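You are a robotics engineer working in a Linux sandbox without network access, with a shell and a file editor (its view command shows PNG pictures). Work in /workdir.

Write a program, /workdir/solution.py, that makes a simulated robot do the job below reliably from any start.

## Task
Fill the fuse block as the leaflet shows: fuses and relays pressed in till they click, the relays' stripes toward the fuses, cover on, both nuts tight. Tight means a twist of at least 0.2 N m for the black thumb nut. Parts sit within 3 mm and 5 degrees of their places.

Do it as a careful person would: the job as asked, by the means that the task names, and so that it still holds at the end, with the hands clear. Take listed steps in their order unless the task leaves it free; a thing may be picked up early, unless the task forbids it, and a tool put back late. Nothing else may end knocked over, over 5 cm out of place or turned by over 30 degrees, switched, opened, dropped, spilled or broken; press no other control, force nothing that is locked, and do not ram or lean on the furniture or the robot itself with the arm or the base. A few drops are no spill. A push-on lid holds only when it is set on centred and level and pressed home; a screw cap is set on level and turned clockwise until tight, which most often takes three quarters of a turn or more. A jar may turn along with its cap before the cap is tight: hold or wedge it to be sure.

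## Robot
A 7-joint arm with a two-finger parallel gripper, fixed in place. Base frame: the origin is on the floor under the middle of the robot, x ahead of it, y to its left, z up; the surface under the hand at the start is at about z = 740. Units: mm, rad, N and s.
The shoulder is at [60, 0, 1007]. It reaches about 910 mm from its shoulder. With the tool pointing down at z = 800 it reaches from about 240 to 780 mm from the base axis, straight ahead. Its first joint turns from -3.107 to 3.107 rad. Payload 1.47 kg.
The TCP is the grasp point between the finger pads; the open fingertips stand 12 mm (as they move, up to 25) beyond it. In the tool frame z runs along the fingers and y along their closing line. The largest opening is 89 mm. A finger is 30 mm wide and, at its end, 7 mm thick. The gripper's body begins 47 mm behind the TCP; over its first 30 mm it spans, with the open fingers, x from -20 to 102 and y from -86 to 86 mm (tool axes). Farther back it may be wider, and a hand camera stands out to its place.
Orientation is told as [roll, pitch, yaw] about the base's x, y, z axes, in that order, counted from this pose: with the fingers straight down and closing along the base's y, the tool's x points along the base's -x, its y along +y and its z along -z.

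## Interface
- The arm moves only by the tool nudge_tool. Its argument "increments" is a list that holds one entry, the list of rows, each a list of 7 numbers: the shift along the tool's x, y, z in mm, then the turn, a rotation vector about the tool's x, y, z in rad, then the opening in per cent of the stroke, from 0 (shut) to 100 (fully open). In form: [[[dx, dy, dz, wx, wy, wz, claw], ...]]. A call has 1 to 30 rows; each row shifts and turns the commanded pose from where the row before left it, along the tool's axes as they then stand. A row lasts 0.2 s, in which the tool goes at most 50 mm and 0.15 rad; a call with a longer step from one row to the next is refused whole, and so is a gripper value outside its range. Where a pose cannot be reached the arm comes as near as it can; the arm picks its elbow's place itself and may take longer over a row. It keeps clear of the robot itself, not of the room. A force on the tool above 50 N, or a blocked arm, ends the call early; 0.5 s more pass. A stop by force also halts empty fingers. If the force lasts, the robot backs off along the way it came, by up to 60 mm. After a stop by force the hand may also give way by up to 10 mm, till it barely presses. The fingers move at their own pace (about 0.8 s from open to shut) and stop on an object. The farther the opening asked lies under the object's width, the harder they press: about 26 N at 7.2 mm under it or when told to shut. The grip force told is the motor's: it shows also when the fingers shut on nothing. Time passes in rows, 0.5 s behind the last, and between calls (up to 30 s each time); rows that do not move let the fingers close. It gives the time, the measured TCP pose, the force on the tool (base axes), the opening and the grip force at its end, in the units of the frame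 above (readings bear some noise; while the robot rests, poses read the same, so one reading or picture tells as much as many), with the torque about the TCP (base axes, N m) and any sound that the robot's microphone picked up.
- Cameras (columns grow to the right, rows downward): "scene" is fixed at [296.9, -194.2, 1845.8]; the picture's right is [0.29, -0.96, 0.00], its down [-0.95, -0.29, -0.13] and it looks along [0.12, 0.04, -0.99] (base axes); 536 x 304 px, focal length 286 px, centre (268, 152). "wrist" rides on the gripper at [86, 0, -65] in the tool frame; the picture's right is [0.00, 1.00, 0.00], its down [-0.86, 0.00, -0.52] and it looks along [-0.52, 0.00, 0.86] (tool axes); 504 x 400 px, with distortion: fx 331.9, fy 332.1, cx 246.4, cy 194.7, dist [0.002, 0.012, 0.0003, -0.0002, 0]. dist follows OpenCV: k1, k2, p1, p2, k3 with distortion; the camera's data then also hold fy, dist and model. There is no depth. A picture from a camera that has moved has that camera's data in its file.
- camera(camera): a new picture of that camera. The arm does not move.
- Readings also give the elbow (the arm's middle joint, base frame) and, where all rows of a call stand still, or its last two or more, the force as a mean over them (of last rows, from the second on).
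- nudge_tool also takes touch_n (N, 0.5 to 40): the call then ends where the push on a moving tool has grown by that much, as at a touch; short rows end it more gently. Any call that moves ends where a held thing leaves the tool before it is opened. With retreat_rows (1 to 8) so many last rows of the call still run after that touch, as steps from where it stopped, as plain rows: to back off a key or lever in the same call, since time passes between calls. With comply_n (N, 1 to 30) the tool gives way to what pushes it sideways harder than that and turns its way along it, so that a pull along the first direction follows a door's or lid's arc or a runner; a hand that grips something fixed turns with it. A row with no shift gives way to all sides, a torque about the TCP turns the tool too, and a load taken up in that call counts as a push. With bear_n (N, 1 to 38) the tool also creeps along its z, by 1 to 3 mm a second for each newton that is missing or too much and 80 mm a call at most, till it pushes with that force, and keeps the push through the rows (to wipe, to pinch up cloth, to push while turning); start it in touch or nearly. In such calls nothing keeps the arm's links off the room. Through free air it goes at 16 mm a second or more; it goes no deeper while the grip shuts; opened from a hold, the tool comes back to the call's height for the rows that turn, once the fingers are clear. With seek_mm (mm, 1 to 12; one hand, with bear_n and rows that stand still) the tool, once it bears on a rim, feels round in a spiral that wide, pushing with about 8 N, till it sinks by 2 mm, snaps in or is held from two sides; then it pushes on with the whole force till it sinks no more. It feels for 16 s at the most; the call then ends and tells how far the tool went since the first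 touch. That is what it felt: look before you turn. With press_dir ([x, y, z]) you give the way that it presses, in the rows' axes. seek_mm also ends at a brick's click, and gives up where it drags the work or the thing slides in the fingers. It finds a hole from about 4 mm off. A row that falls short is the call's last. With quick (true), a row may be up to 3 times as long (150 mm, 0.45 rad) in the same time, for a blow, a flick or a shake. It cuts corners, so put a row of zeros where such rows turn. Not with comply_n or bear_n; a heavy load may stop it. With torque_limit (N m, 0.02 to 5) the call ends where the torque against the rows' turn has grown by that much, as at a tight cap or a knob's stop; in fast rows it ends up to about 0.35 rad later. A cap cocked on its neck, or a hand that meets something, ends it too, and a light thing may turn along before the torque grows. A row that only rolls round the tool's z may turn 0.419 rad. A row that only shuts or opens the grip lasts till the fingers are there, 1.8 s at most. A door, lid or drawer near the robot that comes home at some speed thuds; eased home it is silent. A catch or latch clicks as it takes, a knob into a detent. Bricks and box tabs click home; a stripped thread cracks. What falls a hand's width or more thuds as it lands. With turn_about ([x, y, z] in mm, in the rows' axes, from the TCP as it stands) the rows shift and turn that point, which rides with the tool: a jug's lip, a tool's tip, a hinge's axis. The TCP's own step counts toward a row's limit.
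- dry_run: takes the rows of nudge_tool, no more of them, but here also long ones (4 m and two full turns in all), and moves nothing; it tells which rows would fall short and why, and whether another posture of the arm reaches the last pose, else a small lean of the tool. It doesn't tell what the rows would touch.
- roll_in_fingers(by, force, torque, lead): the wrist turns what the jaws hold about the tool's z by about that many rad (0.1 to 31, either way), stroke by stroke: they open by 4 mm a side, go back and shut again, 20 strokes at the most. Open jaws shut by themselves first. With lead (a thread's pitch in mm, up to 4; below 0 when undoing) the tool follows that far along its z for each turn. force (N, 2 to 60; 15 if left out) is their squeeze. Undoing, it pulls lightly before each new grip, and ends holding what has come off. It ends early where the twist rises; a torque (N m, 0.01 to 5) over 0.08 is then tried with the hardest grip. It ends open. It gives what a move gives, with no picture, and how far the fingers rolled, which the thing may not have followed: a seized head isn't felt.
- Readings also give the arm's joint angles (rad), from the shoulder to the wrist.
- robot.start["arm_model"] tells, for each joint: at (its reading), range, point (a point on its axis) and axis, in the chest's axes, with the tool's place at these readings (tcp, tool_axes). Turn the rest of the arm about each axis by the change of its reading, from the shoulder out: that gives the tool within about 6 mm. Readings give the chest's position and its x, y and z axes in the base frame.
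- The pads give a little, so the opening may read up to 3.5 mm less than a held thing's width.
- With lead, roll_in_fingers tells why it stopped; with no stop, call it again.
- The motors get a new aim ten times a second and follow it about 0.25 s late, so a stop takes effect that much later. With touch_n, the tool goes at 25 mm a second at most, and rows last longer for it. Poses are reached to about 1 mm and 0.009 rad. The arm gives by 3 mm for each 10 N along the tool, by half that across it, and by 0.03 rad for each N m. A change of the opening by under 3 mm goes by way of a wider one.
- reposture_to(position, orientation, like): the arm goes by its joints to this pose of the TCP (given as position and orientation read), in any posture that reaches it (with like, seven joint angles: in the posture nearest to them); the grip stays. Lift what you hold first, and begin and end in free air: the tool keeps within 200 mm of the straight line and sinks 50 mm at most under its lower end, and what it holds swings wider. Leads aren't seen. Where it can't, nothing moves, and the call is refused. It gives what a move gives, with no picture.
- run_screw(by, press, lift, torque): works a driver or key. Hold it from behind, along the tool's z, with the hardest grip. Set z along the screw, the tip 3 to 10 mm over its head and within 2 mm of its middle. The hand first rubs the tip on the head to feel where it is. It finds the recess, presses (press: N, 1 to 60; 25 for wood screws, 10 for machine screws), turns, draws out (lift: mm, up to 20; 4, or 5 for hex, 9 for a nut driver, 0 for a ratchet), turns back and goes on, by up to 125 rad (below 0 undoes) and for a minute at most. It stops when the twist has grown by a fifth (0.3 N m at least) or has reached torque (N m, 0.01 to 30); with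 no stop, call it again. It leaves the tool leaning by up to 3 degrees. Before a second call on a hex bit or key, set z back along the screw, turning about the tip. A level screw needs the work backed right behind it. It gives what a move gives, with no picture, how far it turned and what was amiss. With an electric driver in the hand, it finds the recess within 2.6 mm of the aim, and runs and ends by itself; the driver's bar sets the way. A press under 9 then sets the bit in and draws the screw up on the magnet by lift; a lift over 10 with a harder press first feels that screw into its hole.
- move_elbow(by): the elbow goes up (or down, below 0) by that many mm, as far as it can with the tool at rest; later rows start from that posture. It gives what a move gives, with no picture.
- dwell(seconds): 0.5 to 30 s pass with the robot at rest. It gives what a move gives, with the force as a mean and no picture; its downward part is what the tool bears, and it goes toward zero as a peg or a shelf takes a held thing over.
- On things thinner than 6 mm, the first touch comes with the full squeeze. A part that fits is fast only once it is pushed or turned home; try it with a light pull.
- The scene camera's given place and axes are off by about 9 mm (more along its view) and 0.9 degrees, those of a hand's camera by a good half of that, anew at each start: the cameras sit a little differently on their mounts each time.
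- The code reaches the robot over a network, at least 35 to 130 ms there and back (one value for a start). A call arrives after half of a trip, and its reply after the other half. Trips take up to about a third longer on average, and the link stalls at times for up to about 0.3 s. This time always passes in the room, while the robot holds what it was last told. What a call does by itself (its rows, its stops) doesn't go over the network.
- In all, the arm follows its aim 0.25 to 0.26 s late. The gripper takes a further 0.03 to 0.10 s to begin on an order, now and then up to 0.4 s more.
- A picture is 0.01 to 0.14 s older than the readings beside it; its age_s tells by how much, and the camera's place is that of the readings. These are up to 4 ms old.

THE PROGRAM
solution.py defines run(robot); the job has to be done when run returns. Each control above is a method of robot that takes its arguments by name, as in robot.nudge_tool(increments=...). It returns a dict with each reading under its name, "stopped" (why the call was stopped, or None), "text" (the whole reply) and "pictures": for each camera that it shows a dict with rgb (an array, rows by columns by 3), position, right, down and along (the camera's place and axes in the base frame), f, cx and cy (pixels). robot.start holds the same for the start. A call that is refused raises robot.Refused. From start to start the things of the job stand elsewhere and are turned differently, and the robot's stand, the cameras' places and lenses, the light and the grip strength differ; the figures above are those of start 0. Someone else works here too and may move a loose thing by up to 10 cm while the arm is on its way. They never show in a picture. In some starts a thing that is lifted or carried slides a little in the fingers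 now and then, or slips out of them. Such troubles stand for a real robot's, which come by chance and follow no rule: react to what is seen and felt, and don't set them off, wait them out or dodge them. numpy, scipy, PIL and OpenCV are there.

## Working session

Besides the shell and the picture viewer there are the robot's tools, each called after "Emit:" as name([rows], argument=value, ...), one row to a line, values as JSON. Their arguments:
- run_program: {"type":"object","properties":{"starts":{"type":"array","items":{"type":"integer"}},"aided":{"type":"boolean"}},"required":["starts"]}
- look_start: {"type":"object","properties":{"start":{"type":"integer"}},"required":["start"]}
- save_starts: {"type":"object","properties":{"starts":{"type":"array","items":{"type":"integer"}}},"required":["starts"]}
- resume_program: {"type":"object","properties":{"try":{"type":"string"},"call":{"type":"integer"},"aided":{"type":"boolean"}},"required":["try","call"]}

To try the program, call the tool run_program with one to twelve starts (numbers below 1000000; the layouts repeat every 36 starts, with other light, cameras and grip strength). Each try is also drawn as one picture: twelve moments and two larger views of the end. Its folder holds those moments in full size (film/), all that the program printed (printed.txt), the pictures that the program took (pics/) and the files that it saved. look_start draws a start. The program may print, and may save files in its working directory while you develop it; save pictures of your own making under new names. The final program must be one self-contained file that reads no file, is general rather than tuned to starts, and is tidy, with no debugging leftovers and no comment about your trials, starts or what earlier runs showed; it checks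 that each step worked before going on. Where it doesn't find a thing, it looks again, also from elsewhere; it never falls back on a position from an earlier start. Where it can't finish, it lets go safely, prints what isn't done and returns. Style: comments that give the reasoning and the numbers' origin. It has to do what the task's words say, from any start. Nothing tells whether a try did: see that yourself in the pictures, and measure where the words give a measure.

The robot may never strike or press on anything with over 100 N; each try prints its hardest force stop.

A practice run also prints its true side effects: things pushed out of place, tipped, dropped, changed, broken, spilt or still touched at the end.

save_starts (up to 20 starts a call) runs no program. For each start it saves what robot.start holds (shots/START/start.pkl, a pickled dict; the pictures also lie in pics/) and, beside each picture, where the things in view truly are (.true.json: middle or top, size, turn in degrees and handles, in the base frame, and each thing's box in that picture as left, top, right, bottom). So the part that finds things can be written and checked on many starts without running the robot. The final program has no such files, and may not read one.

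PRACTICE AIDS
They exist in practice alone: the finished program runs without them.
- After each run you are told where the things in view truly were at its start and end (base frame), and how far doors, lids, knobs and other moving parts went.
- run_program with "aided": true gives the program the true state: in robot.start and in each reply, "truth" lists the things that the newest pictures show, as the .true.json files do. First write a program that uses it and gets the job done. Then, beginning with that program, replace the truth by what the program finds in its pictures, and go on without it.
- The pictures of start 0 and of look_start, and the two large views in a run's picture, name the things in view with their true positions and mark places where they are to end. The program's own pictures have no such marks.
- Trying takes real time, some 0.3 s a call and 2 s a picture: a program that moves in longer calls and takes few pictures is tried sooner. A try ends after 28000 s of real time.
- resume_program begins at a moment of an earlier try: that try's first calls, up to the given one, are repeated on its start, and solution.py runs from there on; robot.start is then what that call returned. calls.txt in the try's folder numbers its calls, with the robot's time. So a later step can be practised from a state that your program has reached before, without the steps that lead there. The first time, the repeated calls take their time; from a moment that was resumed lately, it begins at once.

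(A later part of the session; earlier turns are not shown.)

```bash
cd /workdir && cat src/10_base.py src/20_hand.py
```

```text
import collections
import contextlib
import functools
import itertools

import cv2
import numpy as np
from scipy.ndimage import distance_transform_edt, gaussian_filter, maximum_filter
from scipy.optimize import least_squares
from scipy.spatial.transform import Rotation

# ---------------------------------------------------------------- geometry

EX, EY, EZ = np.eye(3)
TOOL_DOWN = np.diag([-1.0, 1.0, -1.0])  # the tool's axes at orientation [0, 0, 0]


def rot(vector):
    return Rotation.from_rotvec(np.asarray(vector, float)).as_matrix()


def rotvec(matrix):
    return Rotation.from_matrix(matrix).as_rotvec()


def unit(v):
    return v / np.maximum(np.linalg.norm(v, axis=-1, keepdims=True), 1e-9)


def heading(angle):
    return np.array([np.cos(angle), np.sin(angle), 0.0])


def bearing(v):
    return np.arctan2(v[1], v[0])


class Pose:
    """A place p and axes R; `a @ b` chains poses, `a(points)` carries points."""

    def __init__(self, p=(0, 0, 0), R=None):
        self.p = np.array(p, float)
        self.R = np.eye(3) if R is None else np.array(R, float)

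    def __call__(self, points):
        return np.asarray(points, float) @ self.R.T + self.p

    def __matmul__(self, other):
        return Pose(self(other.p), self.R @ other.R)

    def inv(self):
        return Pose(-self.p @ self.R, self.R.T)

    def shifted(self, by):
        return Pose(self.p + by, self.R)

    def nudged(self, step):
        """Shifted by step[:3] and turned about its own origin by step[3:] (outer axes)."""
        return Pose(self.p + step[:3], rot(step[3:]) @ self.R)

    def angle_to(self, other):
        return np.linalg.norm(rotvec(self.R.T @ other.R))


def flat(x, y, z, yaw):
    return Pose((x, y, z), rot(EZ * yaw))


class Boxes:
    """A set of boxes, each with its middle, half sizes and axes."""

    def __init__(self, middles=(), halves=(), axes=None):
        self.c = np.array(middles, float).reshape(-1, 3)
        self.h = np.array(halves, float).reshape(-1, 3)
        self.R = np.tile(np.eye(3), (len(self.c), 1, 1)) if axes is None else axes

    @staticmethod
    def spanning(*spans):
        """Boxes from rows of (x0, x1, y0, y1, z0, z1)."""
        s = np.array(spans, float).reshape(-1, 3, 2)
        return Boxes(s.mean(2), np.abs(s[..., 1] - s[..., 0]) / 2)

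    def __add__(self, other):
        return Boxes(np.r_[self.c, other.c], np.r_[self.h, other.h], np.r_[self.R, other.R])

    def __getitem__(self, which):
        return Boxes(self.c[which], self.h[which], self.R[which].reshape(-1, 3, 3))

    def __len__(self):
        return len(self.c)

    def at(self, pose):
        return Boxes(pose(self.c), self.h, pose.R @ self.R)

    def grown(self, by):
        return Boxes(self.c, np.maximum(self.h + by, 0.01), self.R)

    def near(self, point, reach):
        return self[self.distances(np.array([point]))[:, 0] < reach]

    def distances(self, points):
        """Signed distances, one row for each box."""
        d = np.abs((points[None] - self.c[:, None]) @ self.R) - self.h[:, None]
        return np.linalg.norm(np.maximum(d, 0), axis=2) + np.minimum(d.max(2), 0)

    def distance(self, points):
        """Signed distance of each point to the nearest box."""
        flat_points = points.reshape(-1, 3)
        best = np.full(len(flat_points), 1e3)
        for k in range(len(self)):
            best = np.minimum(best, self[[k]].distances(flat_points)[0])
        return best.reshape(points.shape[:-1])

    def passage(self, k, eye, rays):
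        """At how many times its length each ray from the eye enters and leaves box k."""
        origin, rays = (eye - self.c[k]) @ self.R[k], rays @ self.R[k] + 1e-9
        a, b = (-self.h[k] - origin) / rays, (self.h[k] - origin) / rays
        return np.minimum(a, b).max(-1), np.maximum(a, b).min(-1)

    def hide(self, points, eye):
        """Which points have a box between them and the eye."""
        hidden = np.zeros(points.shape[:-1], bool)
        for k in range(len(self)):
            enter, leave = self.passage(k, eye, points - eye)
            hidden |= (enter < leave) & (enter < 1) & (leave > 0)
        return hidden

    def corners(self):
        signs = np.array(list(itertools.product((-1, 1), repeat=3)))
        return self.c[:, None] + (signs * self.h[:, None]) @ self.R.transpose(0, 2, 1)

    def skin(self, spacing):
        """Points all over the boxes' faces."""
        out = [np.zeros((0, 3))]
        for c, h, R in zip(self.c, self.h, self.R):
            ticks = [np.linspace(-1, 1, int(np.ceil(2 * s / spacing)) + 1) for s in h]
            grid = np.stack(np.meshgrid(*ticks), -1).reshape(-1, 3)
            out.append(c + (grid[np.abs(grid).max(1) > 0.999] * h) @ R.T)
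        return np.concatenate(out)


class Relief:
    """The height of the topmost box over each cell of a patch. What stays above
    it can also be lifted straight up, so one test covers a pose and the way to it."""

    def __init__(self, boxes, floor, middle, reach, cell):
        self.low, self.cell = np.float32(middle[:2]) - np.float32(reach), cell
        size = int(2 * reach / cell) + 1
        self.z = np.full((size, size), floor, np.float32)
        spans = (boxes.corners()[..., :2] - self.low) / cell
        for c, h, R, span in zip(boxes.c, boxes.h, boxes.R, spans):
            i0, j0 = np.clip(np.floor(span.min(0)), 0, size).astype(int)
            i1, j1 = np.clip(np.ceil(span.max(0)) + 1, 0, size).astype(int)
            x, y = np.ogrid[i0:i1, j0:j1]
            x, y = x * cell + self.low[0] - c[0], y * cell + self.low[1] - c[1]
            enter, leave = -np.inf, np.inf
            for k in range(3):  # where the plumb line through a cell enters and leaves each slab
                offset, rise = x * R[0, k] + y * R[1, k], R[2, k] + 1e-9
                enter = np.maximum(enter, -offset / rise - h[k] / abs(rise))
                leave = np.minimum(leave, -offset / rise + h[k] / abs(rise))
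            patch = self.z[i0:i1, j0:j1]
            patch[:] = np.maximum(patch, np.where(enter <= leave, leave + c[2], floor))

    def under(self, points):
        cells = np.clip(np.rint((points[..., :2] - self.low) / self.cell), 0, len(self.z) - 1).astype(np.int32)
        return self.z[cells[..., 0], cells[..., 1]]

    def rise(self, points, p, R):
        """For each of many poses (p, R), how far it has to go up for all the points that it carries to be above."""
        carried = points.astype(np.float32) @ R.transpose(0, 2, 1).astype(np.float32) + p[:, None].astype(np.float32)
        return np.maximum((self.under(carried) - carried[..., 2]).max(1), 0)

    def clears(self, points, p, R):
        return self.rise(points, p, R) == 0


def stacked(poses):
    return np.array([a.p for a in poses]).reshape(-1, 3), np.array([a.R for a in poses]).reshape(-1, 3, 3)


# ---------------------------------------------------------------- the hand and the arm

STROKE = 89.0
CAMERA_ALONG = unit(np.array([-0.52, 0.0, 0.86]))
CAMERA = Pose((86, 0, -65), np.transpose([EY, np.cross(CAMERA_ALONG, EY), CAMERA_ALONG]))


def tip_length(gap):
    """How far the fingertips stand beyond the TCP: they swing on 55 mm links
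    (the curve fits touches on the table at gaps of 0, 30, 50 and 89 mm)."""
    return np.sqrt(55.0 ** 2 - (gap / 2 - 8.7) ** 2) - 30.55


def finger_boxes(gap):
    """Both fingers in the tool frame: blade, rib on its back, link."""
    g, t = gap / 2, tip_length(gap)
    spans = []
    for s in (1, -1):
        spans += [(-15, 15, s * g, s * (g + 7), t - 43, t),
                  (-9, 9, s * (g + 7), s * (g + 12), t - 43, t - 10),
                  (-17, 17, s * g, s * (g + 22), t - 60, t - 40)]
    return Boxes.spanning(*spans)


def body_boxes(gap):
    """The rest of the hand, as the scene camera shows it from the side and the front."""
    links = 62 + gap * 0.3
    body = Boxes.spanning((-16, 16, -links, links, -92, tip_length(gap) - 58),
                          (-27, 27, -55, 55, -80, -46),
                          (-39, 39, -53, 53, -160, -80),
                          (-61, -30, -18, 18, -124, -84),
                          (-46, 46, -56, 56, -200, -155))
    camera = Boxes([(97, 0, -86), (60, 0, -112)], [(15, 15, 14), (36, 7, 7)],
                   np.array([rot(EY * -0.545)] * 2))
    return body + camera


@functools.cache
def hand_points(gap, spacing):
    return (finger_boxes(gap) + body_boxes(gap)).skin(spacing)


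class Kinematics:
    """The arm's chain from robot.start, for many postures at once."""

    def __init__(self, start):
        model = start["arm_model"]
        chest = Pose(start["chest position"], np.transpose(start["chest axes"]))
        self.at = np.array(model["at"])
        self.low, self.high = np.transpose(model["range"])
        self.points = chest(model["point"])
        self.axes = unit(np.array(model["axis"]) @ chest.R.T)
        self.tool = chest @ Pose(model["tcp"], np.transpose(model["tool_axes"]))
        self.shoulder = self.points[0]

    def forward(self, q):
        """Tool places and axes, and the joints' places and axes."""
        R, t = np.tile(np.eye(3), (len(q), 1, 1)), np.zeros((len(q), 3))
        points, axes = [], []
        for j in range(7):
            points.append(R @ self.points[j] + t)
            axes.append(R @ self.axes[j])
            K = np.cross(np.eye(3), self.axes[j])
            a = (q[:, j] - self.at[j])[:, None, None]
            R = R @ (np.eye(3) + np.sin(a) * K + (1 - np.cos(a)) * (K @ K))
            t = points[-1] - R @ self.points[j]
        return R @ self.tool.p + t, R @ self.tool.R, np.stack(points, 1), np.stack(axes, 1)

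    def refine(self, poses, q, rounds=12, righting=0):
        """Damped least squares from postures q; in the first rounds the spare freedom may right the elbow.
        Returns the postures and what they miss by (mm, with 300 mm to the radian)."""
        p, R = stacked(poses)
        q = np.array(q, float)
        for k in range(rounds):
            tool_p, tool_R, points, axes = self.forward(q)
            miss = np.c_[(p - tool_p) / 300, rotvec(R @ tool_R.transpose(0, 2, 1))]
            Jt = np.concatenate([np.cross(axes, tool_p[:, None] - points) / 300, axes], 2)
            J = Jt.transpose(0, 2, 1)
            drift = np.zeros(q.shape + (1,))
            if k < righting:
                drift[:, 2, 0] = -0.3 * q[:, 2]
            step = drift + Jt @ np.linalg.solve(J @ Jt + 1e-3 * np.eye(6), miss[..., None] - J @ drift)
            step = step[..., 0] / np.maximum(1, np.abs(step).max(1) / 0.5)
            q = np.clip(q + step, self.low + 0.1, self.high - 0.1)
        return q, 300 * np.linalg.norm(miss, axis=1)

    def solve(self, poses):
        """For each pose a posture and its awkwardness (infinite if out of reach)."""
        seeds = []
        for pose in poses:
            swing = bearing(pose.p - 200 * pose.R[:, 2] - self.shoulder)
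            roll = np.angle(np.exp(1j * (swing - bearing(pose.R[:, 0]))))
            seeds += [(swing, 0.3, 0, 1.6, 0, 1.2, np.clip(roll, -2.7, 2.7))]
            side = np.sign(pose.R[:, 2] @ heading(swing + np.pi / 2))
            seeds += [(swing, 0.3, 0, 1.8, 1.2 * side, 0.9, np.clip(roll - side, -2.7, 2.7))]
        q, miss = self.refine([pose for pose in poses for _ in range(2)], seeds, 30, 22)
        cost = np.where(miss < 0.7, self.awkwardness(q), np.inf).reshape(-1, 2)
        best = cost.argmin(1)
        rows = np.arange(len(poses))
        return q.reshape(-1, 2, 7)[rows, best], cost[rows, best]

    def pose(self, q):
        p, R, _, _ = self.forward(q[None])
        return Pose(p[0], R[0])

    @staticmethod
    def awkwardness(q):
        """Grows near a joint's end, a stretched elbow (joint 4 at 0) or a straight
        wrist (joint 6 at 0): there the arm swings its elbow or falls short."""
        a = np.abs(q)
        return (0.1 * a[:, 6] + 0.1 * a[:, 4] + 0.5 * a[:, 2] + 3 * np.maximum(a[:, 6] - 2.5, 0)
                + 2 * np.maximum(a[:, 4] - 2.0, 0) + 2 * np.maximum(0.5 - q[:, 3], 0)
                + 2 * np.maximum(q[:, 3] - 2.7, 0) + 3 * np.maximum(0.45 - a[:, 5], 0) + 0.3 * (q[:, 5] < 0))

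    def link_clearance(self, q, obstacles):
        """Room round the wrist, the forearm and the elbow, taken as balls."""
        tool_p, tool_R, joints, _ = self.forward(q)
        elbow, wrist, back = joints[:, 3], joints[:, 5], -tool_R[:, :, 2]
        balls = [(tool_p + 225 * back, 52), (wrist, 72), (elbow, 75)]
        balls += [(wrist + f * (elbow - wrist), 62) for f in (0.25, 0.5, 0.75)]
        return np.min([obstacles.distance(c) - r for c, r in balls], 0)


class Trouble(Exception):
    """A step did not go as planned; the caller looks again and retries."""


class Arm:
    """Moves the tool by absolute poses and keeps the latest readings."""

    def __init__(self, robot):
        self.robot = robot
        self.kin = Kinematics(robot.start)
        self.opening = STROKE
        self.sounds = ""
        self.note(robot.start)
        self.aim = self.pose

    def note(self, reply):
        self.reply = reply
        self.pose = Pose(reply["position"],
                         Rotation.from_euler("xyz", reply["orientation"]).as_matrix() @ TOOL_DOWN)
        self.q = np.array(reply["joint angles"])
        self.gap = reply["finger_gap"]
        self.force = np.array(reply.get("mean force", reply["wrist_force"]))
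        self.sounds += str(reply.get("heard") or "")
        self.cut_short = bool(reply["stopped"]) or "out of reach" in reply["text"]

    def move(self, *poses, pace=40.0, rest=1, **options):
        """Straight lines through the poses at `pace` mm a row, then `rest` still rows.
        Tells whether the tool got there."""
        claw = float(np.clip(100 * self.opening / STROKE, 0, 100))
        rows = []
        for pose in poses:
            shift, turn = pose.p - self.aim.p, rotvec(self.aim.R.T @ pose.R)
            n = int(max(1, np.ceil(np.linalg.norm(shift) / pace), np.ceil(np.linalg.norm(turn) / 0.12)))
            rows += [[*(shift @ self.aim.R @ rot(turn * k / n) / n).tolist(), *(turn / n).tolist(), claw]
                     for k in range(n)]
            self.aim = pose
        rows += [[0.0] * 6 + [claw]] * rest
        for k in range(0, len(rows), 30):
            self.note(self.robot.nudge_tool(increments=[rows[k:k + 30]], **options))
            if self.cut_short:
                break
        if self.cut_short or "bear_n" in options:
            self.aim = self.pose
        return not self.cut_short

    def settle(self, pose, within=0.4, tries=6):
        """Goes to a pose in free air and works off the miss: the joints move in
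        steps of about 1 mm at the tool, so each small correction lands anew."""
        arrived = self.move(pose, pace=20)
        for _ in range(tries):
            miss = self.pose.p - pose.p
            if not arrived or np.linalg.norm(miss * (1, 1, 0.5)) < within:
                break
            turn = rotvec(self.pose.R @ pose.R.T)
            self.aim = pose.nudged(0.7 * np.r_[miss, turn * (np.linalg.norm(turn) > 0.006)])
            arrived = self.move(pose)
        return arrived

    def touch(self, direction, distance, force=3.0, pace=2.0):
        """Creeps along a direction till something pushes back; tells whether it did."""
        return not self.move(self.aim.shifted(distance * direction), pace=pace, rest=0, touch_n=force)

    def fingers(self, opening):
        self.opening = opening
        self.move(rest=2)

    def swing(self, q):
        """Goes to a posture by the joints."""
        pose = self.kin.pose(q)
        angles = Rotation.from_matrix(pose.R @ TOOL_DOWN).as_euler("xyz")
        try:
            self.note(self.robot.reposture_to(position=pose.p.tolist(), orientation=angles.tolist(), like=q.tolist()))
            self.aim = self.pose if self.cut_short else pose
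        except self.robot.Refused:
            self.move(pose)
        if self.cut_short:
            raise Trouble("the arm was held up on its way")
```

```bash
cd /workdir && cat src/30_shapes.py src/60_move.py
```

```text
# ---------------------------------------------------------------- the things (sizes measured in rectified pictures)

def grid(xs, ys, zs):
    return np.stack(np.meshgrid(xs, ys, zs, indexing="ij"), -1).reshape(-1, 3).astype(float)


def circle(radius, centre, count):
    return np.array([centre + radius * heading(2 * np.pi * k / count) for k in range(count)])


class Shape:
    """A loose thing: a body about the origin, to grip it by, and `others`, the rest of it.
    marks: points that tell which way round it is, as (tone, points, weight).
    rings: circular edges about z, as (centre, radius, whether the far half shows too)."""

    def __init__(self, name, half, rounding, others, marks=(), rings=()):
        self.name, self.half, self.rounding, self.marks, self.rings = name, np.array(half), rounding, marks, rings
        self.turned = rounding is None  # a cylinder about z
        self.body = Boxes([(0, 0, 0)], [half])
        self.boxes = self.body + others
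        self.corners = self.boxes.corners().reshape(-1, 3)
        self.skin = (self.body if name == "cover" else self.boxes).skin(1.05)  # the cover is taken by its handle
        self.foot = -self.corners[:, 2].min()  # from the body's middle down to what it stands on
        # Points just under the body's skin show its paint from every side.
        inner = self.half - 1.0
        self.core = (np.r_[circle(inner[0], inner[2] * EZ, 16), circle(inner[0], -inner[2] * EZ, 16)] if self.turned
                     else Boxes([(0, 0, 0)], [inner]).skin(0.9 * inner.max()))

    def outline(self, eye):
        """Points on the edges seen from `eye`, their tangents, outward directions and weights."""
        rows = [] if self.turned else box_outline(self.half, self.rounding, eye)
        for centre, radius, whole in self.rings:
            rows += [np.r_[centre + radius * out, np.cross(EZ, out), out, 1.0]
                     for out in circle(1, np.zeros(3), 12 + int(radius))
                     if whole or out @ unit(eye - centre - radius * out) > 0.1]
        rows = np.array(rows).reshape(-1, 10)
        return rows[:, :3], rows[:, 3:6], rows[:, 6:9], rows[:, 9]


def box_outline(half, rounding, eye):
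    """Rows for Shape.outline. An edge between two faces in view is fainter than the silhouette."""
    rows = []
    for axis, su, sv in itertools.product(range(3), (-1, 1), (-1, 1)):
        tangent, nu, nv = np.roll(np.eye(3), -axis, 0) * [[1], [su], [sv]]
        core = (nu + nv) * (half - rounding)
        sight = unit((eye - core) * (1 - tangent))
        most, least = max(sight @ nu, sight @ nv), min(sight @ nu, sight @ nv)
        if most < 0 or 0 < least < 0.05:
            continue
        outward = np.cross(tangent, sight) if least <= 0 else unit(nu + nv)
        outward = outward * np.sign(outward @ (nu + nv))
        rows += [np.r_[core + rounding * outward + t * tangent, tangent, outward, 1.0 if least <= 0 else 0.5]
                 for t in np.linspace(-1, 1, int(half[axis] / 1.5) + 1) * (half[axis] - 1.8)]
    return rows


# Fuses and relays have their legs along -z; a relay's stripe lies toward -x.
FUSE = Shape("fuse", (14.55, 4.4, 11.0), 0.1,
             Boxes.spanning((4.1, 12.25, -0.5, 0.5, -22.6, -11), (-12.25, -4.1, -0.5, 0.5, -22.6, -11)),
             [("metal", grid((-10, -6.3, 6.3, 10), [0], (-20.5, -17, -13.5)), 0.4)])
RELAY = Shape("relay", (14, 14, 14.2), 0.9,
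              Boxes.spanning((8.2, 9.8, -3.15, 3.15, -26.6, -14), (-11.2, -4.9, -0.8, 0.8, -26.6, -14),
                             (-3.15, 3.15, 7.6, 9.2, -26.6, -14), (-3.15, 3.15, -9.2, -7.6, -26.6, -14)),
              [("metal", np.r_[grid((9, -8), [0], (-23.5, -20.5)), grid([0], (-8.4, 8.4), (-23.5, -20.5))], 0.25),
               ("orange", grid((-11.3, -9.1), (-9, -3, 3, 9), [14.3]), 0.5)])
NUT = Shape("nut", (12.8, 12.8, 5), None, Boxes.spanning((-7, 7, -7, 7, -10, -5)),
            rings=[(5 * EZ, 12.5, True), (5 * EZ, 3.2, True), (-5 * EZ, 12.6, False)])
EYELETS = np.array([(96, 0, -8.5), (-96, 0, -8.5)])
COVER = Shape("cover", (25, 7, 9), 1.0, Boxes.spanning((-110, 110, -52, 52, -37, -8.5)),
              [("brass", np.concatenate([circle(6, centre, 8) for centre in EYELETS]), 1.0)],
              [(centre, radius, True) for centre in EYELETS for radius in (3.5, 8.5)])


class Thing:
    def __init__(self, shape, paint, pose):
        self.shape, self.paint, self.pose = shape, paint, pose
        self.kind = shape, paint
        self.fitted = False  # whether it is in its place on the block
        self.grade = 0.0  # the share of its edges that the pictures confirmed

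    def __str__(self):
        return f"{self.paint} {self.shape.name}"

    @property
    def boxes(self):
        return self.shape.boxes.at(self.pose)


class Fixture:
    """Something screwed to the bench, known by the dark openings in its top face.
    Its origin is the middle of that face, with x toward the relays' row."""

    def __init__(self, height, half, openings, boxes):
        self.height, self.half, self.boxes = height, half, boxes
        self.openings = np.array(openings, float)  # rows of x, y, width, length, darkness

    def template(self, cell):
        x, y = np.meshgrid(*[np.arange(-(h // cell), h // cell + 1) * cell for h in self.half], indexing="ij")
        template = np.zeros(x.shape)
        for cx, cy, width, length, darkness in self.openings:
            template -= (darkness * np.clip((width / 2 - abs(x - cx)) / cell + 0.5, 0, 1)
                         * np.clip((length / 2 - abs(y - cy)) / cell + 0.5, 0, 1))
        return cv2.GaussianBlur(template.astype(np.float32), (0, 0), 0.6)

    def rims(self):
        """Points on the openings' rims, their tangents and the directions into the openings."""
        out = []
        for cx, cy, width, length, _ in self.openings:
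            for along, across, long, wide in ((EX, EY, width, length), (EY, EX, length, width)):
                ticks = np.linspace(-1, 1, int(long / 6) + 1) * (long / 2 - 2) if long > 6 else [0]
                out += [np.r_[np.array([cx, cy, 0]) + t * along + s * wide / 2 * across, along, -s * across]
                        for t in ticks for s in (-1, 1)]
        return np.split(np.array(out), 3, axis=1)


# The leaflet: K1 to K4 and F1 to F8.
RELAY_PAINTS = ("black", "blue", "black", "white")
FUSE_PAINTS = ("green", "yellow", "red", "orange", "blue", "yellow", "orange", "green")
KIT = collections.Counter([(RELAY, paint) for paint in RELAY_PAINTS] + [(FUSE, paint) for paint in FUSE_PAINTS]
                          + [(COVER, "grey"), (NUT, "black"), (NUT, "black")])

RELAY_POCKETS = [(27.0, 63.0 - 42 * k) for k in range(4)]  # K1 to K4
FUSE_POCKETS = [(-27.0, 70.0 - 20 * k) for k in range(8)]  # F1 to F8
STUDS = [(0.0, 96.0), (0.0, -96.0)]
HOLDER_SLOTS = [(-32.35, 84.0 - 24 * k) for k in range(8)]

BLOCK = Fixture(42, (52, 110),
                [(x, y, 29, 29, 0.5) for x, y in RELAY_POCKETS] + [(x, y, 30, 9.8, 1) for x, y in FUSE_POCKETS],
                Boxes.spanning((-52, 52, -110, 110, -42, 0), (-62, 62, -134, 134, -42, -34),
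                               (-25, 25, -130, 130, -42, -20.5), *[(-6, 6, y - 6, y + 6, 0, 25) for _, y in STUDS],
                               *[(-3, 3, y - 3, y + 3, 0, 36) for _, y in STUDS]))
HOLDER = Fixture(16, (60, 105),
                 [(x + side, y, 10.6, 3.6, 1) for x, y in HOLDER_SLOTS for side in (-8.4, 8.4)]
                 + [(32.7 + x, 72.0 - 48 * k + y, *size, 1) for k in range(4) for x, y, size in
                    ((9, 0, (3.6, 8.9)), (-8, 0, (8.9, 3.6)), (0, 8.4, (8.9, 3.6)), (0, -8.4, (8.9, 3.6)))],
                 Boxes.spanning((-60, 60, -105, 105, -16, 0)))


# ---------------------------------------------------------------- moving about and looking

class Bench:
    """What is known to stand where."""

    def __init__(self, shoulder):
        self.table = 740.0  # from the robot's description; calibrate() corrects it
        self.mount = Pose()
        self.fixtures, self.things, self.palette = {}, [], None
        self.bare = np.zeros((0, 3))  # places with nothing but mat round them
        self.shoulder = shoulder
        x, y, z = shoulder
        self.column = Boxes.spanning((x - 65, x + 65, y - 65, y + 65, 0, z + 60))
        # Until the leaflet is found, anything as tall as it may stand anywhere.
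        self.furniture = Boxes.spanning((-2000, 2000, -2000, 2000, 0, self.table + 270))

    def loose(self, kind, fitted=False):
        return [thing for thing in self.things if thing.kind == kind and (fitted or not thing.fitted)]

    def cells(self, middle, reach, heights, spacing=4.0):
        """A grid over a rectangle of the table that is square with the block."""
        ticks = [np.arange(-r, r + 1, spacing) for r in reach]
        frame = Pose([*middle[:2], self.table], self.fixtures[BLOCK].R)
        return frame(grid(*ticks, heights)).reshape(len(ticks[0]), len(ticks[1]), -1, 3)

    def fixed(self):
        return sum((fixture.boxes.at(pose) for fixture, pose in self.fixtures.items()), Boxes())

    def obstacles(self, without=None):
        boxes = self.column + self.furniture + self.fixed()
        for thing in self.things:
            if thing is not without:
                boxes = boxes + thing.boxes
        return boxes

    def airspace(self, margin):
        """The floor for travel. A loose thing may have been moved anywhere: the tallest is 46 mm high."""
        return Relief(self.obstacles().grown(margin), self.table + 46 + margin / 2, self.shoulder, 1100, 4)


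class Pilot:
    """Takes the hand through free air, and to places to look from."""

    MARGIN = 12  # mm; the arm's model is good to 6
    LIFTS = (0, 20, 45, 75, 110, 160, 220)

    def __init__(self, arm, bench):
        self.arm, self.bench, self.kin = arm, bench, arm.kin

    def links_clear(self, q):
        floor = Boxes.spanning((-2000, 2000, -2000, 2000, 0, self.bench.table))
        return self.kin.link_clearance(q, self.bench.obstacles() + floor) > 5

    def go(self, target, load=Boxes(), posture=None):
        """Straight up, across by the joints and straight down, no higher than need be,
        so that a part that slips out falls only a little. load: in the tool frame."""
        arm, kin = self.arm, self.kin
        relief = self.bench.airspace(self.MARGIN)
        points = np.concatenate([hand_points(round(arm.gap), 14), load.skin(10)])
        if posture is None:
            posture = kin.solve([target])[0][0]

        def above(pose, q):
            postures, miss = kin.refine([pose.shifted(h * EZ) for h in self.LIFTS], [q] * len(self.LIFTS))
            free = relief.clears(points, *kin.forward(postures)[:2])
            return [(h, q) for h, q, ok in zip(self.LIFTS, postures, free & (miss < 1)) if ok]

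        def passable(route):
            q = np.concatenate([np.linspace(a, b, int(np.abs(b - a).max() / 0.06) + 2) for a, b in zip(route, route[1:])])
            return relief.clears(points, *kin.forward(q)[:2]).all() and self.links_clear(q).all()

        def perch(q):  # drawn in and high, on the bearing of q
            return np.array([bearing(kin.pose(q).p - kin.shoulder), -0.4, 0, 1.9, 0, 1.4, q[6]])

        ends = sorted(itertools.product(above(arm.pose, arm.q), above(target, posture)),
                      key=lambda pair: max(pair[0][0], pair[1][0]) + 0.3 * (pair[0][0] + pair[1][0]))
        routes = [(up, down, [a, b]) for (up, a), (down, b) in ends]
        routes += [(up, down, [a, perch(a), perch(b), b]) for (up, a), (down, b) in ends[::-1][:6]]
        for up, down, route in routes:
            if passable(route):
                break
        else:
            raise Trouble("no free way there")
        if up:
            arm.move(arm.pose.shifted(up * EZ), rest=0)
        for a, b in zip(route, route[1:]):
            # Short legs keep the robot's own path close to the one that was checked.
            legs = int(np.max(np.abs(b - a) / (1.0, 0.8, 1.0, 0.8, 1.3, 1.0, 2.2))) + 1
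            for q in np.linspace(a, b, legs + 1)[1:]:
                arm.swing(q)
        if down and not arm.move(target, pace=25, rest=0):
            raise Trouble("the hand was held up on its way down")

    def headroom(self, pose, gaps, load=Boxes()):
        """How far above a pose the hand is over all that may stand there."""
        points = np.concatenate([hand_points(round(gap), 14) for gap in gaps] + [load.skin(10)])
        return self.bench.airspace(self.MARGIN).rise(points, *stacked([pose]))[0] + 2

    def hover(self, pose, load=Boxes(), posture=None):
        self.go(pose.shifted(max(self.headroom(pose, [self.arm.gap], load), 20) * EZ), load, posture)

    def rise(self):
        arm = self.arm
        arm.move(arm.pose.shifted(min(self.headroom(arm.pose, [arm.gap, STROKE]), 120) * EZ), pace=25, rest=0)

    def picture(self, in_hand=False):
        """in_hand: for use in the tool frame."""
        self.arm.move(rest=2)  # the picture is older than the readings: stand still for it
        picture = self.arm.robot.camera(camera="wrist")["pictures"]["wrist"]
        frame = self.arm.pose.inv() if in_hand else Pose()
        return View(picture, frame, self.arm.pose, self.arm.gap, self.bench.mount)

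    def look(self, point, distance, slant, earlier=(), spin=0.0):
        """A picture with `point` in its middle, from about `slant` off the vertical and from
        another side than the earlier ones; `spin` also asks for another turn of the camera."""
        outward = bearing(point - self.kin.shoulder)
        cameras, costs = [], []
        for lean, count in ((0, 1), (0.3, 6), (0.55, 8), (0.8, 8)):
            for side, turn in itertools.product(np.arange(count) * 2 * np.pi / count, np.arange(-3, 4) * 0.7):
                along = -np.cos(lean) * EZ + np.sin(lean) * heading(outward + side)
                right = unit(np.cross(along, heading(outward + turn)))
                cameras.append(Pose(point - distance * along, np.transpose([right, np.cross(along, right), along])))
                costs.append(4 * abs(lean - slant) + 0.3 * abs(turn))
        tools = [camera @ CAMERA.inv() for camera in cameras]
        relief = self.bench.airspace(self.MARGIN + 2)
        free = np.flatnonzero(relief.clears(hand_points(round(self.arm.gap), 14), *stacked(tools)))
        if not len(free):
            raise Trouble("nowhere to look from")
        q, cost = self.kin.solve([tools[k] for k in free])
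        cost += np.where(self.links_clear(q), 0, np.inf) + 0.25 * np.abs(q - self.arm.q).max(1)
        near = point + np.array([(10, 0, 0), (-10, 0, 0), (0, 10, 0), (0, -10, 0)])
        screens = self.bench.obstacles()
        screens = screens[screens.distances(point[None])[:, 0] > 4]
        for row, k in enumerate(free):
            cost[row] += costs[k] + 3 * screens.near(point, 150).hide(near, cameras[k].p).mean()
            for view in earlier:
                apart = np.linalg.norm(unit(view.eye - point) + cameras[k].R[:, 2])
                cost[row] += 3 * np.exp(-(apart / 0.5) ** 2) + spin * np.exp(-view.camera.angle_to(cameras[k]) ** 2)
        for row in np.argsort(cost)[:4]:
            if np.isfinite(cost[row]):
                try:
                    self.go(tools[free[row]], posture=q[row])
                    return self.picture()
                except Trouble:
                    continue
        raise Trouble("nowhere to look from")
```

```bash
cd /workdir && cat src/70_plan.py src/75_work.py
```

```text
# ---------------------------------------------------------------- planning a move

PLAY = 3.5  # mm between each finger and a thing before it is taken
RELEASE = 2.5  # and after it is let go: a 7 mm finger has 11 mm between two fuses


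@functools.cache
def swept_hand(width, opening):
    """Points on all that the hand fills while it shuts from an opening onto a width,
    with 0.8 mm to spare at the fingers and 5 at the body, whose size is less certain."""
    g, tip = opening / 2, max(tip_length(width), tip_length(opening))
    blades = Boxes.spanning(*[(-15, 15, s * (width / 2 + 1.6), s * (g + 7), tip - 43, tip) for s in (1, -1)])
    backs = finger_boxes(opening)[[1, 2, 4, 5]]
    return np.concatenate([blades.grown(0.8).skin(3.6), backs.grown(0.8).skin(7), body_boxes(opening).grown(5).skin(15)])


def turn_between(a, b):
    return rot(unit(np.cross(a, b)) * np.arccos(np.clip(a @ b, -1, 1)))


def contacts(shape, pose, across):
    """The two patches of a thing that pads closing along `across` come to bear on."""
    skin = pose(shape.skin)
    along = skin @ across
    return skin[along < along.min() + 0.7], skin[along > along.max() - 0.7]


class Grips:
    """The ways to take a thing with the fingers closing along `across`. A `firm` grip is on two
    faces of its body; one on corners or legs leaves in doubt how it sits in the fingers."""

    LEANS = np.radians([0, 12, 25, 38, 45, 52, 58])

    def __init__(self, thing, across, firm, play, ground, planner):
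        self.thing, self.across, self.firm, self.ground = thing, across, firm, ground
        self.pose = Pose(thing.pose.p, rot(bearing(across) * EZ)) if thing.shape.turned else thing.pose
        self.sides = contacts(thing.shape, self.pose, across)
        self.middle = (self.sides[0].mean(0) + self.sides[1].mean(0)) / 2
        self.width = (self.sides[1] @ across).max() - (self.sides[0] @ across).min()
        self.opening = self.width + 2 * play
        self.hand = swept_hand(round(self.width), round(self.opening))
        self.hand_after = swept_hand(round(self.width), round(self.width + 2 * RELEASE))
        self.up = unit(EZ - across[2] * across)
        down = max(np.r_[self.pose.R.T, -self.pose.R.T], key=lambda v: -v @ self.up)
        down, sideways = unit(down - (down @ across) * across), np.cross(across, self.up)
        rows = []
        for lean, flip, side in itertools.product(np.r_[self.LEANS, -self.LEANS[1:]], (1, -1),
                                                  (0, -6, 6) if thing.shape.turned else range(-18, 19, 3 + 3 * firm)):
            y, z = flip * across, rot(lean * across) @ down
            # The fingertips start 6 mm past the thing's middle; what is in their way lifts them.
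            rows.append((Pose(self.middle + side * sideways + (6 - tip_length(self.width)) * z,
                              np.transpose([np.cross(y, z), y, z])),
                         abs(side) / 30 + 0.3 * abs(lean) + 0.3 * (abs(lean) > 0.95) + (play < PLAY)))
        p, R = stacked([row[0] for row in rows])
        p, cost = self.lifted(p, R), np.array([row[1] for row in rows])
        some = self.area(p, R) > 5
        q, awkward = planner.reach(p[some], R[some])
        self.p, self.R, self.q, self.cost = (a[np.isfinite(awkward)] for a in (p[some], R[some], q, cost[some] + awkward))

    def lifted(self, p, R):
        for _ in range(1 if self.up[2] > 0.999 else 3):
            p = p + np.outer(self.ground.rise(self.hand, p, R), self.up) / self.up[2]
        return p

    def area(self, p, R):
        """About how many mm² the worse pad bears on."""
        def under_pad(points):
            x, _, z = np.moveaxis((points - p[:, None]) @ R, -1, 0)
            return ((np.abs(x) < 15) & (z < tip_length(self.width)) & (z > tip_length(self.width) - 35)).sum(1)

        return np.minimum(*map(under_pad, self.sides))

    def toward(self, goal, ground, least, lean):
        """The better grips that also leave room for the hand, leaning `lean` at most, with the thing at a goal."""
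        carry = goal @ self.pose.inv()
        rows = np.flatnonzero((carry.R @ self.R)[:, 2, 2] < -np.cos(lean))
        p, R = self.p[rows], self.R[rows]
        p = self.lifted(p + np.outer(ground.rise(self.hand_after, carry(p), carry.R @ R), carry.R[2]), R)
        area = self.area(p, R)
        cost = np.where(area < least, np.inf, self.cost[rows] + 60 / (area + 8))
        best = [k for k in np.argsort(cost)[:6] if np.isfinite(cost[k])]
        free = ground.rise(self.hand_after, carry(p[best]), carry.R @ R[best]) < 0.4
        return [Move(self, Pose(p[k], R[k]), self.q[rows[k]], goal, cost[k]) for k, ok in zip(best, free) if ok]


class Move:
    """One pick and place. held: the thing's pose in the tool frame; goal: where it is to go."""

    def __init__(self, grips, tool, posture, goal, cost):
        self.grips, self.tool, self.posture, self.goal, self.cost = grips, tool, posture, goal, cost
        self.thing, self.held = grips.thing, tool.inv() @ grips.pose
        self.purpose = self.end_posture = None

    @property
    def end(self):
        return self.goal @ self.held.inv()


class Planner:
    """A part goes into its place only when it is held from above. One that lies on its side is first
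    stood up: taken with the hand leaning one way and set down with it leaning the other, a relay on
    its pins, a fuse in the holder. Where it lies badly for that, it is first moved to a bare spot."""

    def __init__(self, pilot, bench):
        self.pilot, self.bench, self.kin = pilot, bench, pilot.kin
        self.failed = []  # tool poses at which something went wrong

    def reach(self, p, R):
        """Postures for tool poses, and their awkwardness."""
        if not len(p):
            return np.zeros((0, 7)), np.zeros(0)
        q, awkward = self.kin.solve([Pose(*pose) for pose in zip(p, R)])
        return q, np.where(self.pilot.links_clear(q), awkward, np.inf)

    def ground(self, point, without, extra=Boxes()):
        return Relief(self.bench.obstacles(without) + extra, self.bench.table, point, 300, 0.8)

    def grips(self, thing, rough, moved=None):
        """moved: the real thing, if `thing` is only where it will be."""
        shape, R = thing.shape, thing.pose.R
        ground = self.ground(thing.pose.p, moved or thing, thing.boxes[1:] if shape is COVER else Boxes())
        if shape.turned:
            ways = [(heading(angle), True) for angle in np.radians(np.arange(0, 180, 22.5))]
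        else:
            ways = [(R[:, k], k < 2) for k in ([1] if shape is COVER else range(2 + rough)) if abs(R[2, k]) < 0.6]
        if rough and shape in (FUSE, RELAY):
            for across in map(heading, np.radians(np.arange(0, 180, 7.5))):
                # Two corners hold if the line between them is well inside the cone of friction.
                near, far = contacts(shape, thing.pose, across)
                if unit(far.mean(0) - near.mean(0)) @ across > 0.975 and np.abs(across @ R).max() < 0.97:
                    ways.append((across, False))
        found = [Grips(thing, *way, play, ground, self) for way in ways for play in (PLAY, 1.6)]
        return [grips for grips in found if len(grips.p)]

    def choose(self, purpose, grips, goals, least, moved=None):
        """The best of the moves to any of the goals, or None."""
        moves, grounds = [], {}
        for goal, way in itertools.product(goals, grips):
            place = tuple(goal.p[:2].round())
            if place not in grounds:
                grounds[place] = self.ground(goal.p, moved or way.thing)
            lean = 1.05 if purpose != "place" else 0.25 if way.thing.shape is FUSE else 0.05
            moves += way.toward(goal, grounds[place], least, lean)
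        for move, q, awkward in zip(moves, *self.reach(*stacked([move.end for move in moves]))):
            move.purpose, move.end_posture = purpose, q
            move.cost += awkward + sum(1.5 * (np.linalg.norm(tool.p - own.p) < 12 and tool.angle_to(own) < 0.3)
                                       for tool in self.failed for own in (move.tool, move.end))
            if purpose == "slot":  # it has to be taken out again, best from straight above
                move.cost += max(np.linalg.norm((move.goal.p - self.bench.shoulder)[:2]) - 640, 0) / 30
            if purpose == "place":
                move.cost += 50 * (1 + move.end.R[2, 2])
        return min((move for move in moves if np.isfinite(move.cost)), key=lambda move: move.cost, default=None)

    def spots(self, thing):
        """Bare places, roomy, in easy reach and near the thing; best first."""
        bench, cells = self.bench, self.bench.bare
        room = bench.obstacles(thing).distance(cells + 10 * EZ)
        away = np.linalg.norm((cells - bench.shoulder)[:, :2], axis=1)
        cost = (np.maximum(90 - room, 0) / 25 + np.maximum(abs(away - 490) - 60, 0) / 40
                + np.linalg.norm(cells - thing.pose.p, axis=1) / 400)
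        cost[room < np.linalg.norm(thing.shape.corners[:, :2], axis=1).max() + 22] = np.inf
        for _ in range(12):
            if not np.isfinite(cost).any():
                return
            spot = cells[cost.argmin()]
            cost[np.linalg.norm(cells - spot, axis=1) < 50] = np.inf
            yield spot

    def resting(self, shape, spot, R):
        return Pose(spot - EZ * (shape.corners @ R[2]).min(), R)

    def stand_up(self, thing, grips, moved=None):
        if thing.shape is FUSE:
            holder, others = self.bench.fixtures[HOLDER], self.bench.obstacles(moved or thing)
            # The blades go 9 of their 11.6 mm into the slots before the fingers let go.
            slots = [holder @ flat(x, y, FUSE.foot - 9, turn) for x, y in HOLDER_SLOTS for turn in (0, np.pi)]
            slots = [slot for slot in slots if others.distance(slot(FUSE.corners[1:8:2])).min() > 14]
            return self.choose("slot", grips, slots, 45, moved)
        for spot in self.spots(moved or thing):
            goals = [self.resting(thing.shape, spot, rot(turn * EZ)) for turn in np.arange(8) * np.pi / 4]
            if move := self.choose("table", grips, goals, 110, moved):
                return move

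    def shift(self, thing):
        """A move to a bare spot, the same side up, from where the thing can be stood up if it needs to be."""
        shape, grips = thing.shape, self.grips(thing, rough=True)
        R = levelled(thing.pose.R)[0]
        for spot in self.spots(thing) if grips else ():
            # Legs that point away from the robot let the hand lean in from the near side.
            outward = bearing(spot - self.bench.shoulder) - bearing(-R[:, 2])
            for turn in (0, 0.6, -0.6, 1.2, -1.2, 1.8, -1.8, 3.1):
                goal = self.resting(shape, spot, rot((outward + turn) * EZ) @ R)
                move = self.choose("table", grips, [goal], 6)
                then = Thing(*thing.kind, goal)
                if move and (abs(R[2, 2]) > 0.5 or self.stand_up(then, self.grips(then, False, thing), thing)):
                    return move

    def plan(self, thing, places):
        """The next move on a thing's way to one of its places, or None."""
        grips = self.grips(thing, rough=False)
        move = self.choose("place", grips, places, 150) or self.stand_up(thing, grips)
        if not move or move.cost > 4:
            move = self.shift(thing) or move
        return move


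def places_of(shape, number, block):
    """The poses that a thing may have at home. The heights were felt with the fingertips."""
    if shape is RELAY:
        return [block @ Pose((*RELAY_POCKETS[number], 6.1))]
    if shape is FUSE:
        return [block @ flat(*FUSE_POCKETS[number], 2.2, turn) for turn in (0, np.pi)]
    if shape is COVER:
        return [block @ flat(0, 0, 37, turn) for turn in (np.pi / 2, -np.pi / 2)]
    return [block @ flat(*STUDS[number], 38, turn) for turn in np.arange(8) * np.pi / 4]


# ---------------------------------------------------------------- handling the things

# Felt with the arm, in mm above home: the highest that a thing is stopped if it is a little off its place,
# and the highest that one rests which has found it. Then how wide to feel round for the place.
SEATS = {RELAY: (10.3, 6.8, 4), FUSE: (10.2, 6.8, 3), COVER: (9.0, 3.0, 4), NUT: (7.5, 6.8, 2.5)}
THREAD = 5.5  # mm that a nut runs down its stud
PRESSES = {RELAY: (27, 36), FUSE: (17, 28)}  # N; a relay clicks at about 20, a fuse at about 11
TWIST = 0.35  # N m: well over the 0.2 that counts as tight


class Handler:
    """Carries out a move. Every approach ends at a light touch, and every step is checked."""

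    def __init__(self, pilot, planner):
        self.pilot, self.planner, self.arm, self.bench = pilot, planner, pilot.arm, pilot.bench
        self.move = None  # the move under way, while its thing is in the fingers
        self.held = self.first_sight = self.first_gap = None

    def perform(self, move):
        thing = move.thing
        self.pick(move)
        self.carry(move.goal, move.end_posture)
        if move.purpose == "place":
            self.feed(move.goal)
            if thing.shape is NUT:
                self.screw(move.goal)
            self.release(move.goal)
            if thing.shape in PRESSES:
                self.press(thing)
            thing.fitted = True
        else:
            self.set_down(move.goal)
        self.withdraw()

    def lower(self, pose, short):
        """From a hover down to `short` mm above a pose."""
        if not self.arm.move(pose.shifted(short * EZ), pace=5, rest=0, touch_n=5):
            self.planner.failed.append(pose)
            raise Trouble("something is in the hand's way")

    def above(self, pose):
        return self.arm.pose.p[2] - pose.p[2]

    def pick(self, move):
        arm, grips, thing = self.arm, move.grips, move.thing
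        arm.fingers(grips.opening)
        self.pilot.hover(move.tool, posture=move.posture)
        backing, shown = Finder([self.pilot.picture()], self.bench).judge(thing)
        if shown > 0.5 and backing < 0.15:
            raise Trouble(f"the {thing} is no longer where it was")
        self.lower(move.tool, 4)
        arm.settle(move.tool.shifted(4 * EZ), within=0.7, tries=3)
        # A grip on a thin thing needs all the depth there is: feel for the ground, then ease off it.
        shallow = grips.area(*stacked([move.tool]))[0] < 150
        if arm.touch(-EZ, 4 + 3 * shallow):
            if self.above(move.tool) > 2.5:
                self.planner.failed.append(move.tool)
                raise Trouble(f"the fingers do not get down beside the {thing}")
            arm.move(arm.pose.shifted((0.7 + max(tip_length(grips.width) - tip_length(arm.gap), 0)) * EZ), rest=0)
        arm.fingers(0)
        if arm.gap < 6 or grips.firm and abs(arm.gap - grips.width) > 2.5:
            self.planner.failed.append(move.tool)
            arm.fingers(grips.opening)
            raise Trouble(f"the fingers missed the {thing}")
        # The pads square the thing up and centre it between them; along them it stays as it was.
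        middle, across = arm.pose.inv()(grips.middle), grips.across @ arm.pose.R
        squared = Pose(middle * (1, 0, 1), turn_between(across, EY * np.sign(across[1]))) @ Pose(-middle)
        self.move, self.held, self.first_gap = move, squared @ arm.pose.inv() @ grips.pose, arm.gap
        self.bench.things.remove(thing)
        self.first_sight = self.pilot.picture(in_hand=True) if grips.firm else None

    def check_hold(self):
        """Notices a slip by the fingers' gap, and a slide along the pads by comparing pictures.
        One camera cannot see a slide along its line of sight: that is left to touch."""
        thing, first = self.move.thing, self.first_sight
        if self.arm.gap < 6 or first and abs(self.arm.gap - self.first_gap) > 2:
            raise Trouble(f"the {thing} slipped in the fingers")
        if first:
            now = self.pilot.picture(in_hand=True)
            if shift := slide_between(first, now, thing.shape.boxes.at(self.held)):
                sight = unit(now.rays(now.project(self.held.p) + (0, shift)))
                self.held = Pose(now.eye + sight * np.linalg.norm(self.held.p - now.eye), self.held.R)
                self.first_sight = now

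    def carry(self, goal, posture):
        self.pilot.hover(goal @ self.held.inv(), self.move.thing.shape.boxes.at(self.held), posture)
        self.check_hold()

    def set_down(self, goal):
        """Onto whatever is under the goal. A fuse's blades feel for the holder's slots, 3.6 mm wide, by hops."""
        arm, shape = self.arm, self.move.thing.shape
        sunk = -HOLDER.boxes.at(self.bench.fixtures[HOLDER]).distance(goal(shape.corners)).min()
        if shape is FUSE and sunk > 4:
            self.lower(goal @ self.held.inv(), sunk + 4)
            for hop in (0, 1.6, -1.6, 3.2, -3.2):
                end = goal.shifted(hop * goal.R[:, 1]) @ self.held.inv()
                arm.settle(end.shifted((sunk + 3) * EZ), within=0.5)
                arm.touch(-EZ, sunk + 3, force=2.5, pace=1.5)
                if self.above(end) < sunk - 5:
                    return self.release(goal)
                arm.move(arm.pose.shifted(3 * EZ), rest=0)
            self.planner.failed.append(end)
            raise Trouble("the fuse does not go into the holder")
        end = goal @ self.held.inv()
        self.lower(end, 8)
        if arm.touch(-EZ, 13, force=2.5):
            arm.move(arm.pose.shifted(0.5 * EZ), rest=0)
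        self.release(goal)

    def feed(self, home):
        """Lowers the thing into its pocket or onto its stud; if it is stopped short, feels round for it."""
        arm, thing = self.arm, self.move.thing
        stopped, rests, width = SEATS[thing.shape]
        arm.sounds = ""
        self.lower(home @ self.held.inv(), stopped + 6)
        for attempt in range(3):
            end = home @ self.held.inv()
            arm.settle(end.shifted((stopped + 3) * EZ))
            arm.touch(-EZ, stopped + 6, force=4)
            if thing.shape is NUT or self.above(end) > rests - 1:
                arm.move(rest=3, bear_n=10, seek_mm=width, press_dir=(-arm.pose.R[2]).tolist())
            if self.above(end) < rests:
                return
            arm.move(arm.pose.shifted((stopped + 6 - self.above(end)) * EZ), pace=10, rest=0)
            self.check_hold()
        self.planner.failed.append(self.move.tool)
        raise Trouble(f"the {thing} does not go into its place")

    def press(self, thing):
        """Presses a part home with the shut fingertips, which cannot slide on it as the pads would."""
        arm, rests = self.arm, SEATS[thing.shape][1]
        home = Pose(thing.pose(thing.shape.half * EZ) + tip_length(0) * EZ, levelled(arm.pose.R)[0])
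        arm.move(home.shifted((rests + 6) * EZ), pace=20, rest=0)
        arm.fingers(0)
        if not arm.touch(-EZ, rests + 10, pace=3) or self.above(home) > rests + 0.8:
            raise Trouble(f"the {thing} does not sit in its pocket")
        for force in PRESSES[thing.shape]:
            if "snap" not in arm.sounds:
                arm.touch(-EZ, 30, force=force)
        if "snap" not in arm.sounds:
            raise Trouble(f"the {thing} does not click")

    def screw(self, home):
        """Runs a nut down its thread, about six turns of 1 mm, till the twist has risen."""
        arm, start = self.arm, self.arm.pose
        for turned in range(1, 6):
            arm.note(arm.robot.roll_in_fingers(by=12.0, lead=1.0, torque=TWIST, force=20))
            arm.aim, arm.opening = arm.pose, arm.gap
            if "twist" in str(arm.reply["stopped"]):
                return
            # The hand drifts while it rolls: back over the stud, as low as the thread has taken the nut.
            sunk = min(turned * 12 / (2 * np.pi), THREAD)
            arm.settle(Pose([*home.p[:2], start.p[2] - sunk], start.R), within=0.7, tries=3)
        raise Trouble("the nut does not get tight")

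    def release(self, pose):
        thing, self.move = self.move.thing, None
        self.arm.fingers(self.arm.gap + 2 * RELEASE)
        thing.pose = pose
        self.bench.things.append(thing)

    def withdraw(self):
        """Straight up from whatever the hand is at; open fingers hide least from the camera."""
        self.pilot.rise()
        self.arm.fingers(STROKE)

    def recover(self):
        """Leaves the hand empty and clear. What it still holds goes back to where it came from."""
        arm = self.arm
        if self.move and arm.opening == 0 and arm.gap > 6:
            origin = self.move.grips.pose
            try:
                self.pilot.hover(origin @ self.held.inv(), self.move.thing.shape.boxes.at(self.held), self.move.posture)
                self.set_down(origin)
            except Trouble:
                if arm.gap > 6:
                    arm.touch(-EZ, 150, pace=4)
        if self.move:  # it is somewhere under the hand
            pose, bench = arm.pose @ self.held, self.bench
            ground = Relief(bench.fixed(), bench.table, pose.p, 10, 5).under(pose.p)
            self.release(Pose([*pose.p[:2], ground + 8], pose.R))
        self.withdraw()
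```

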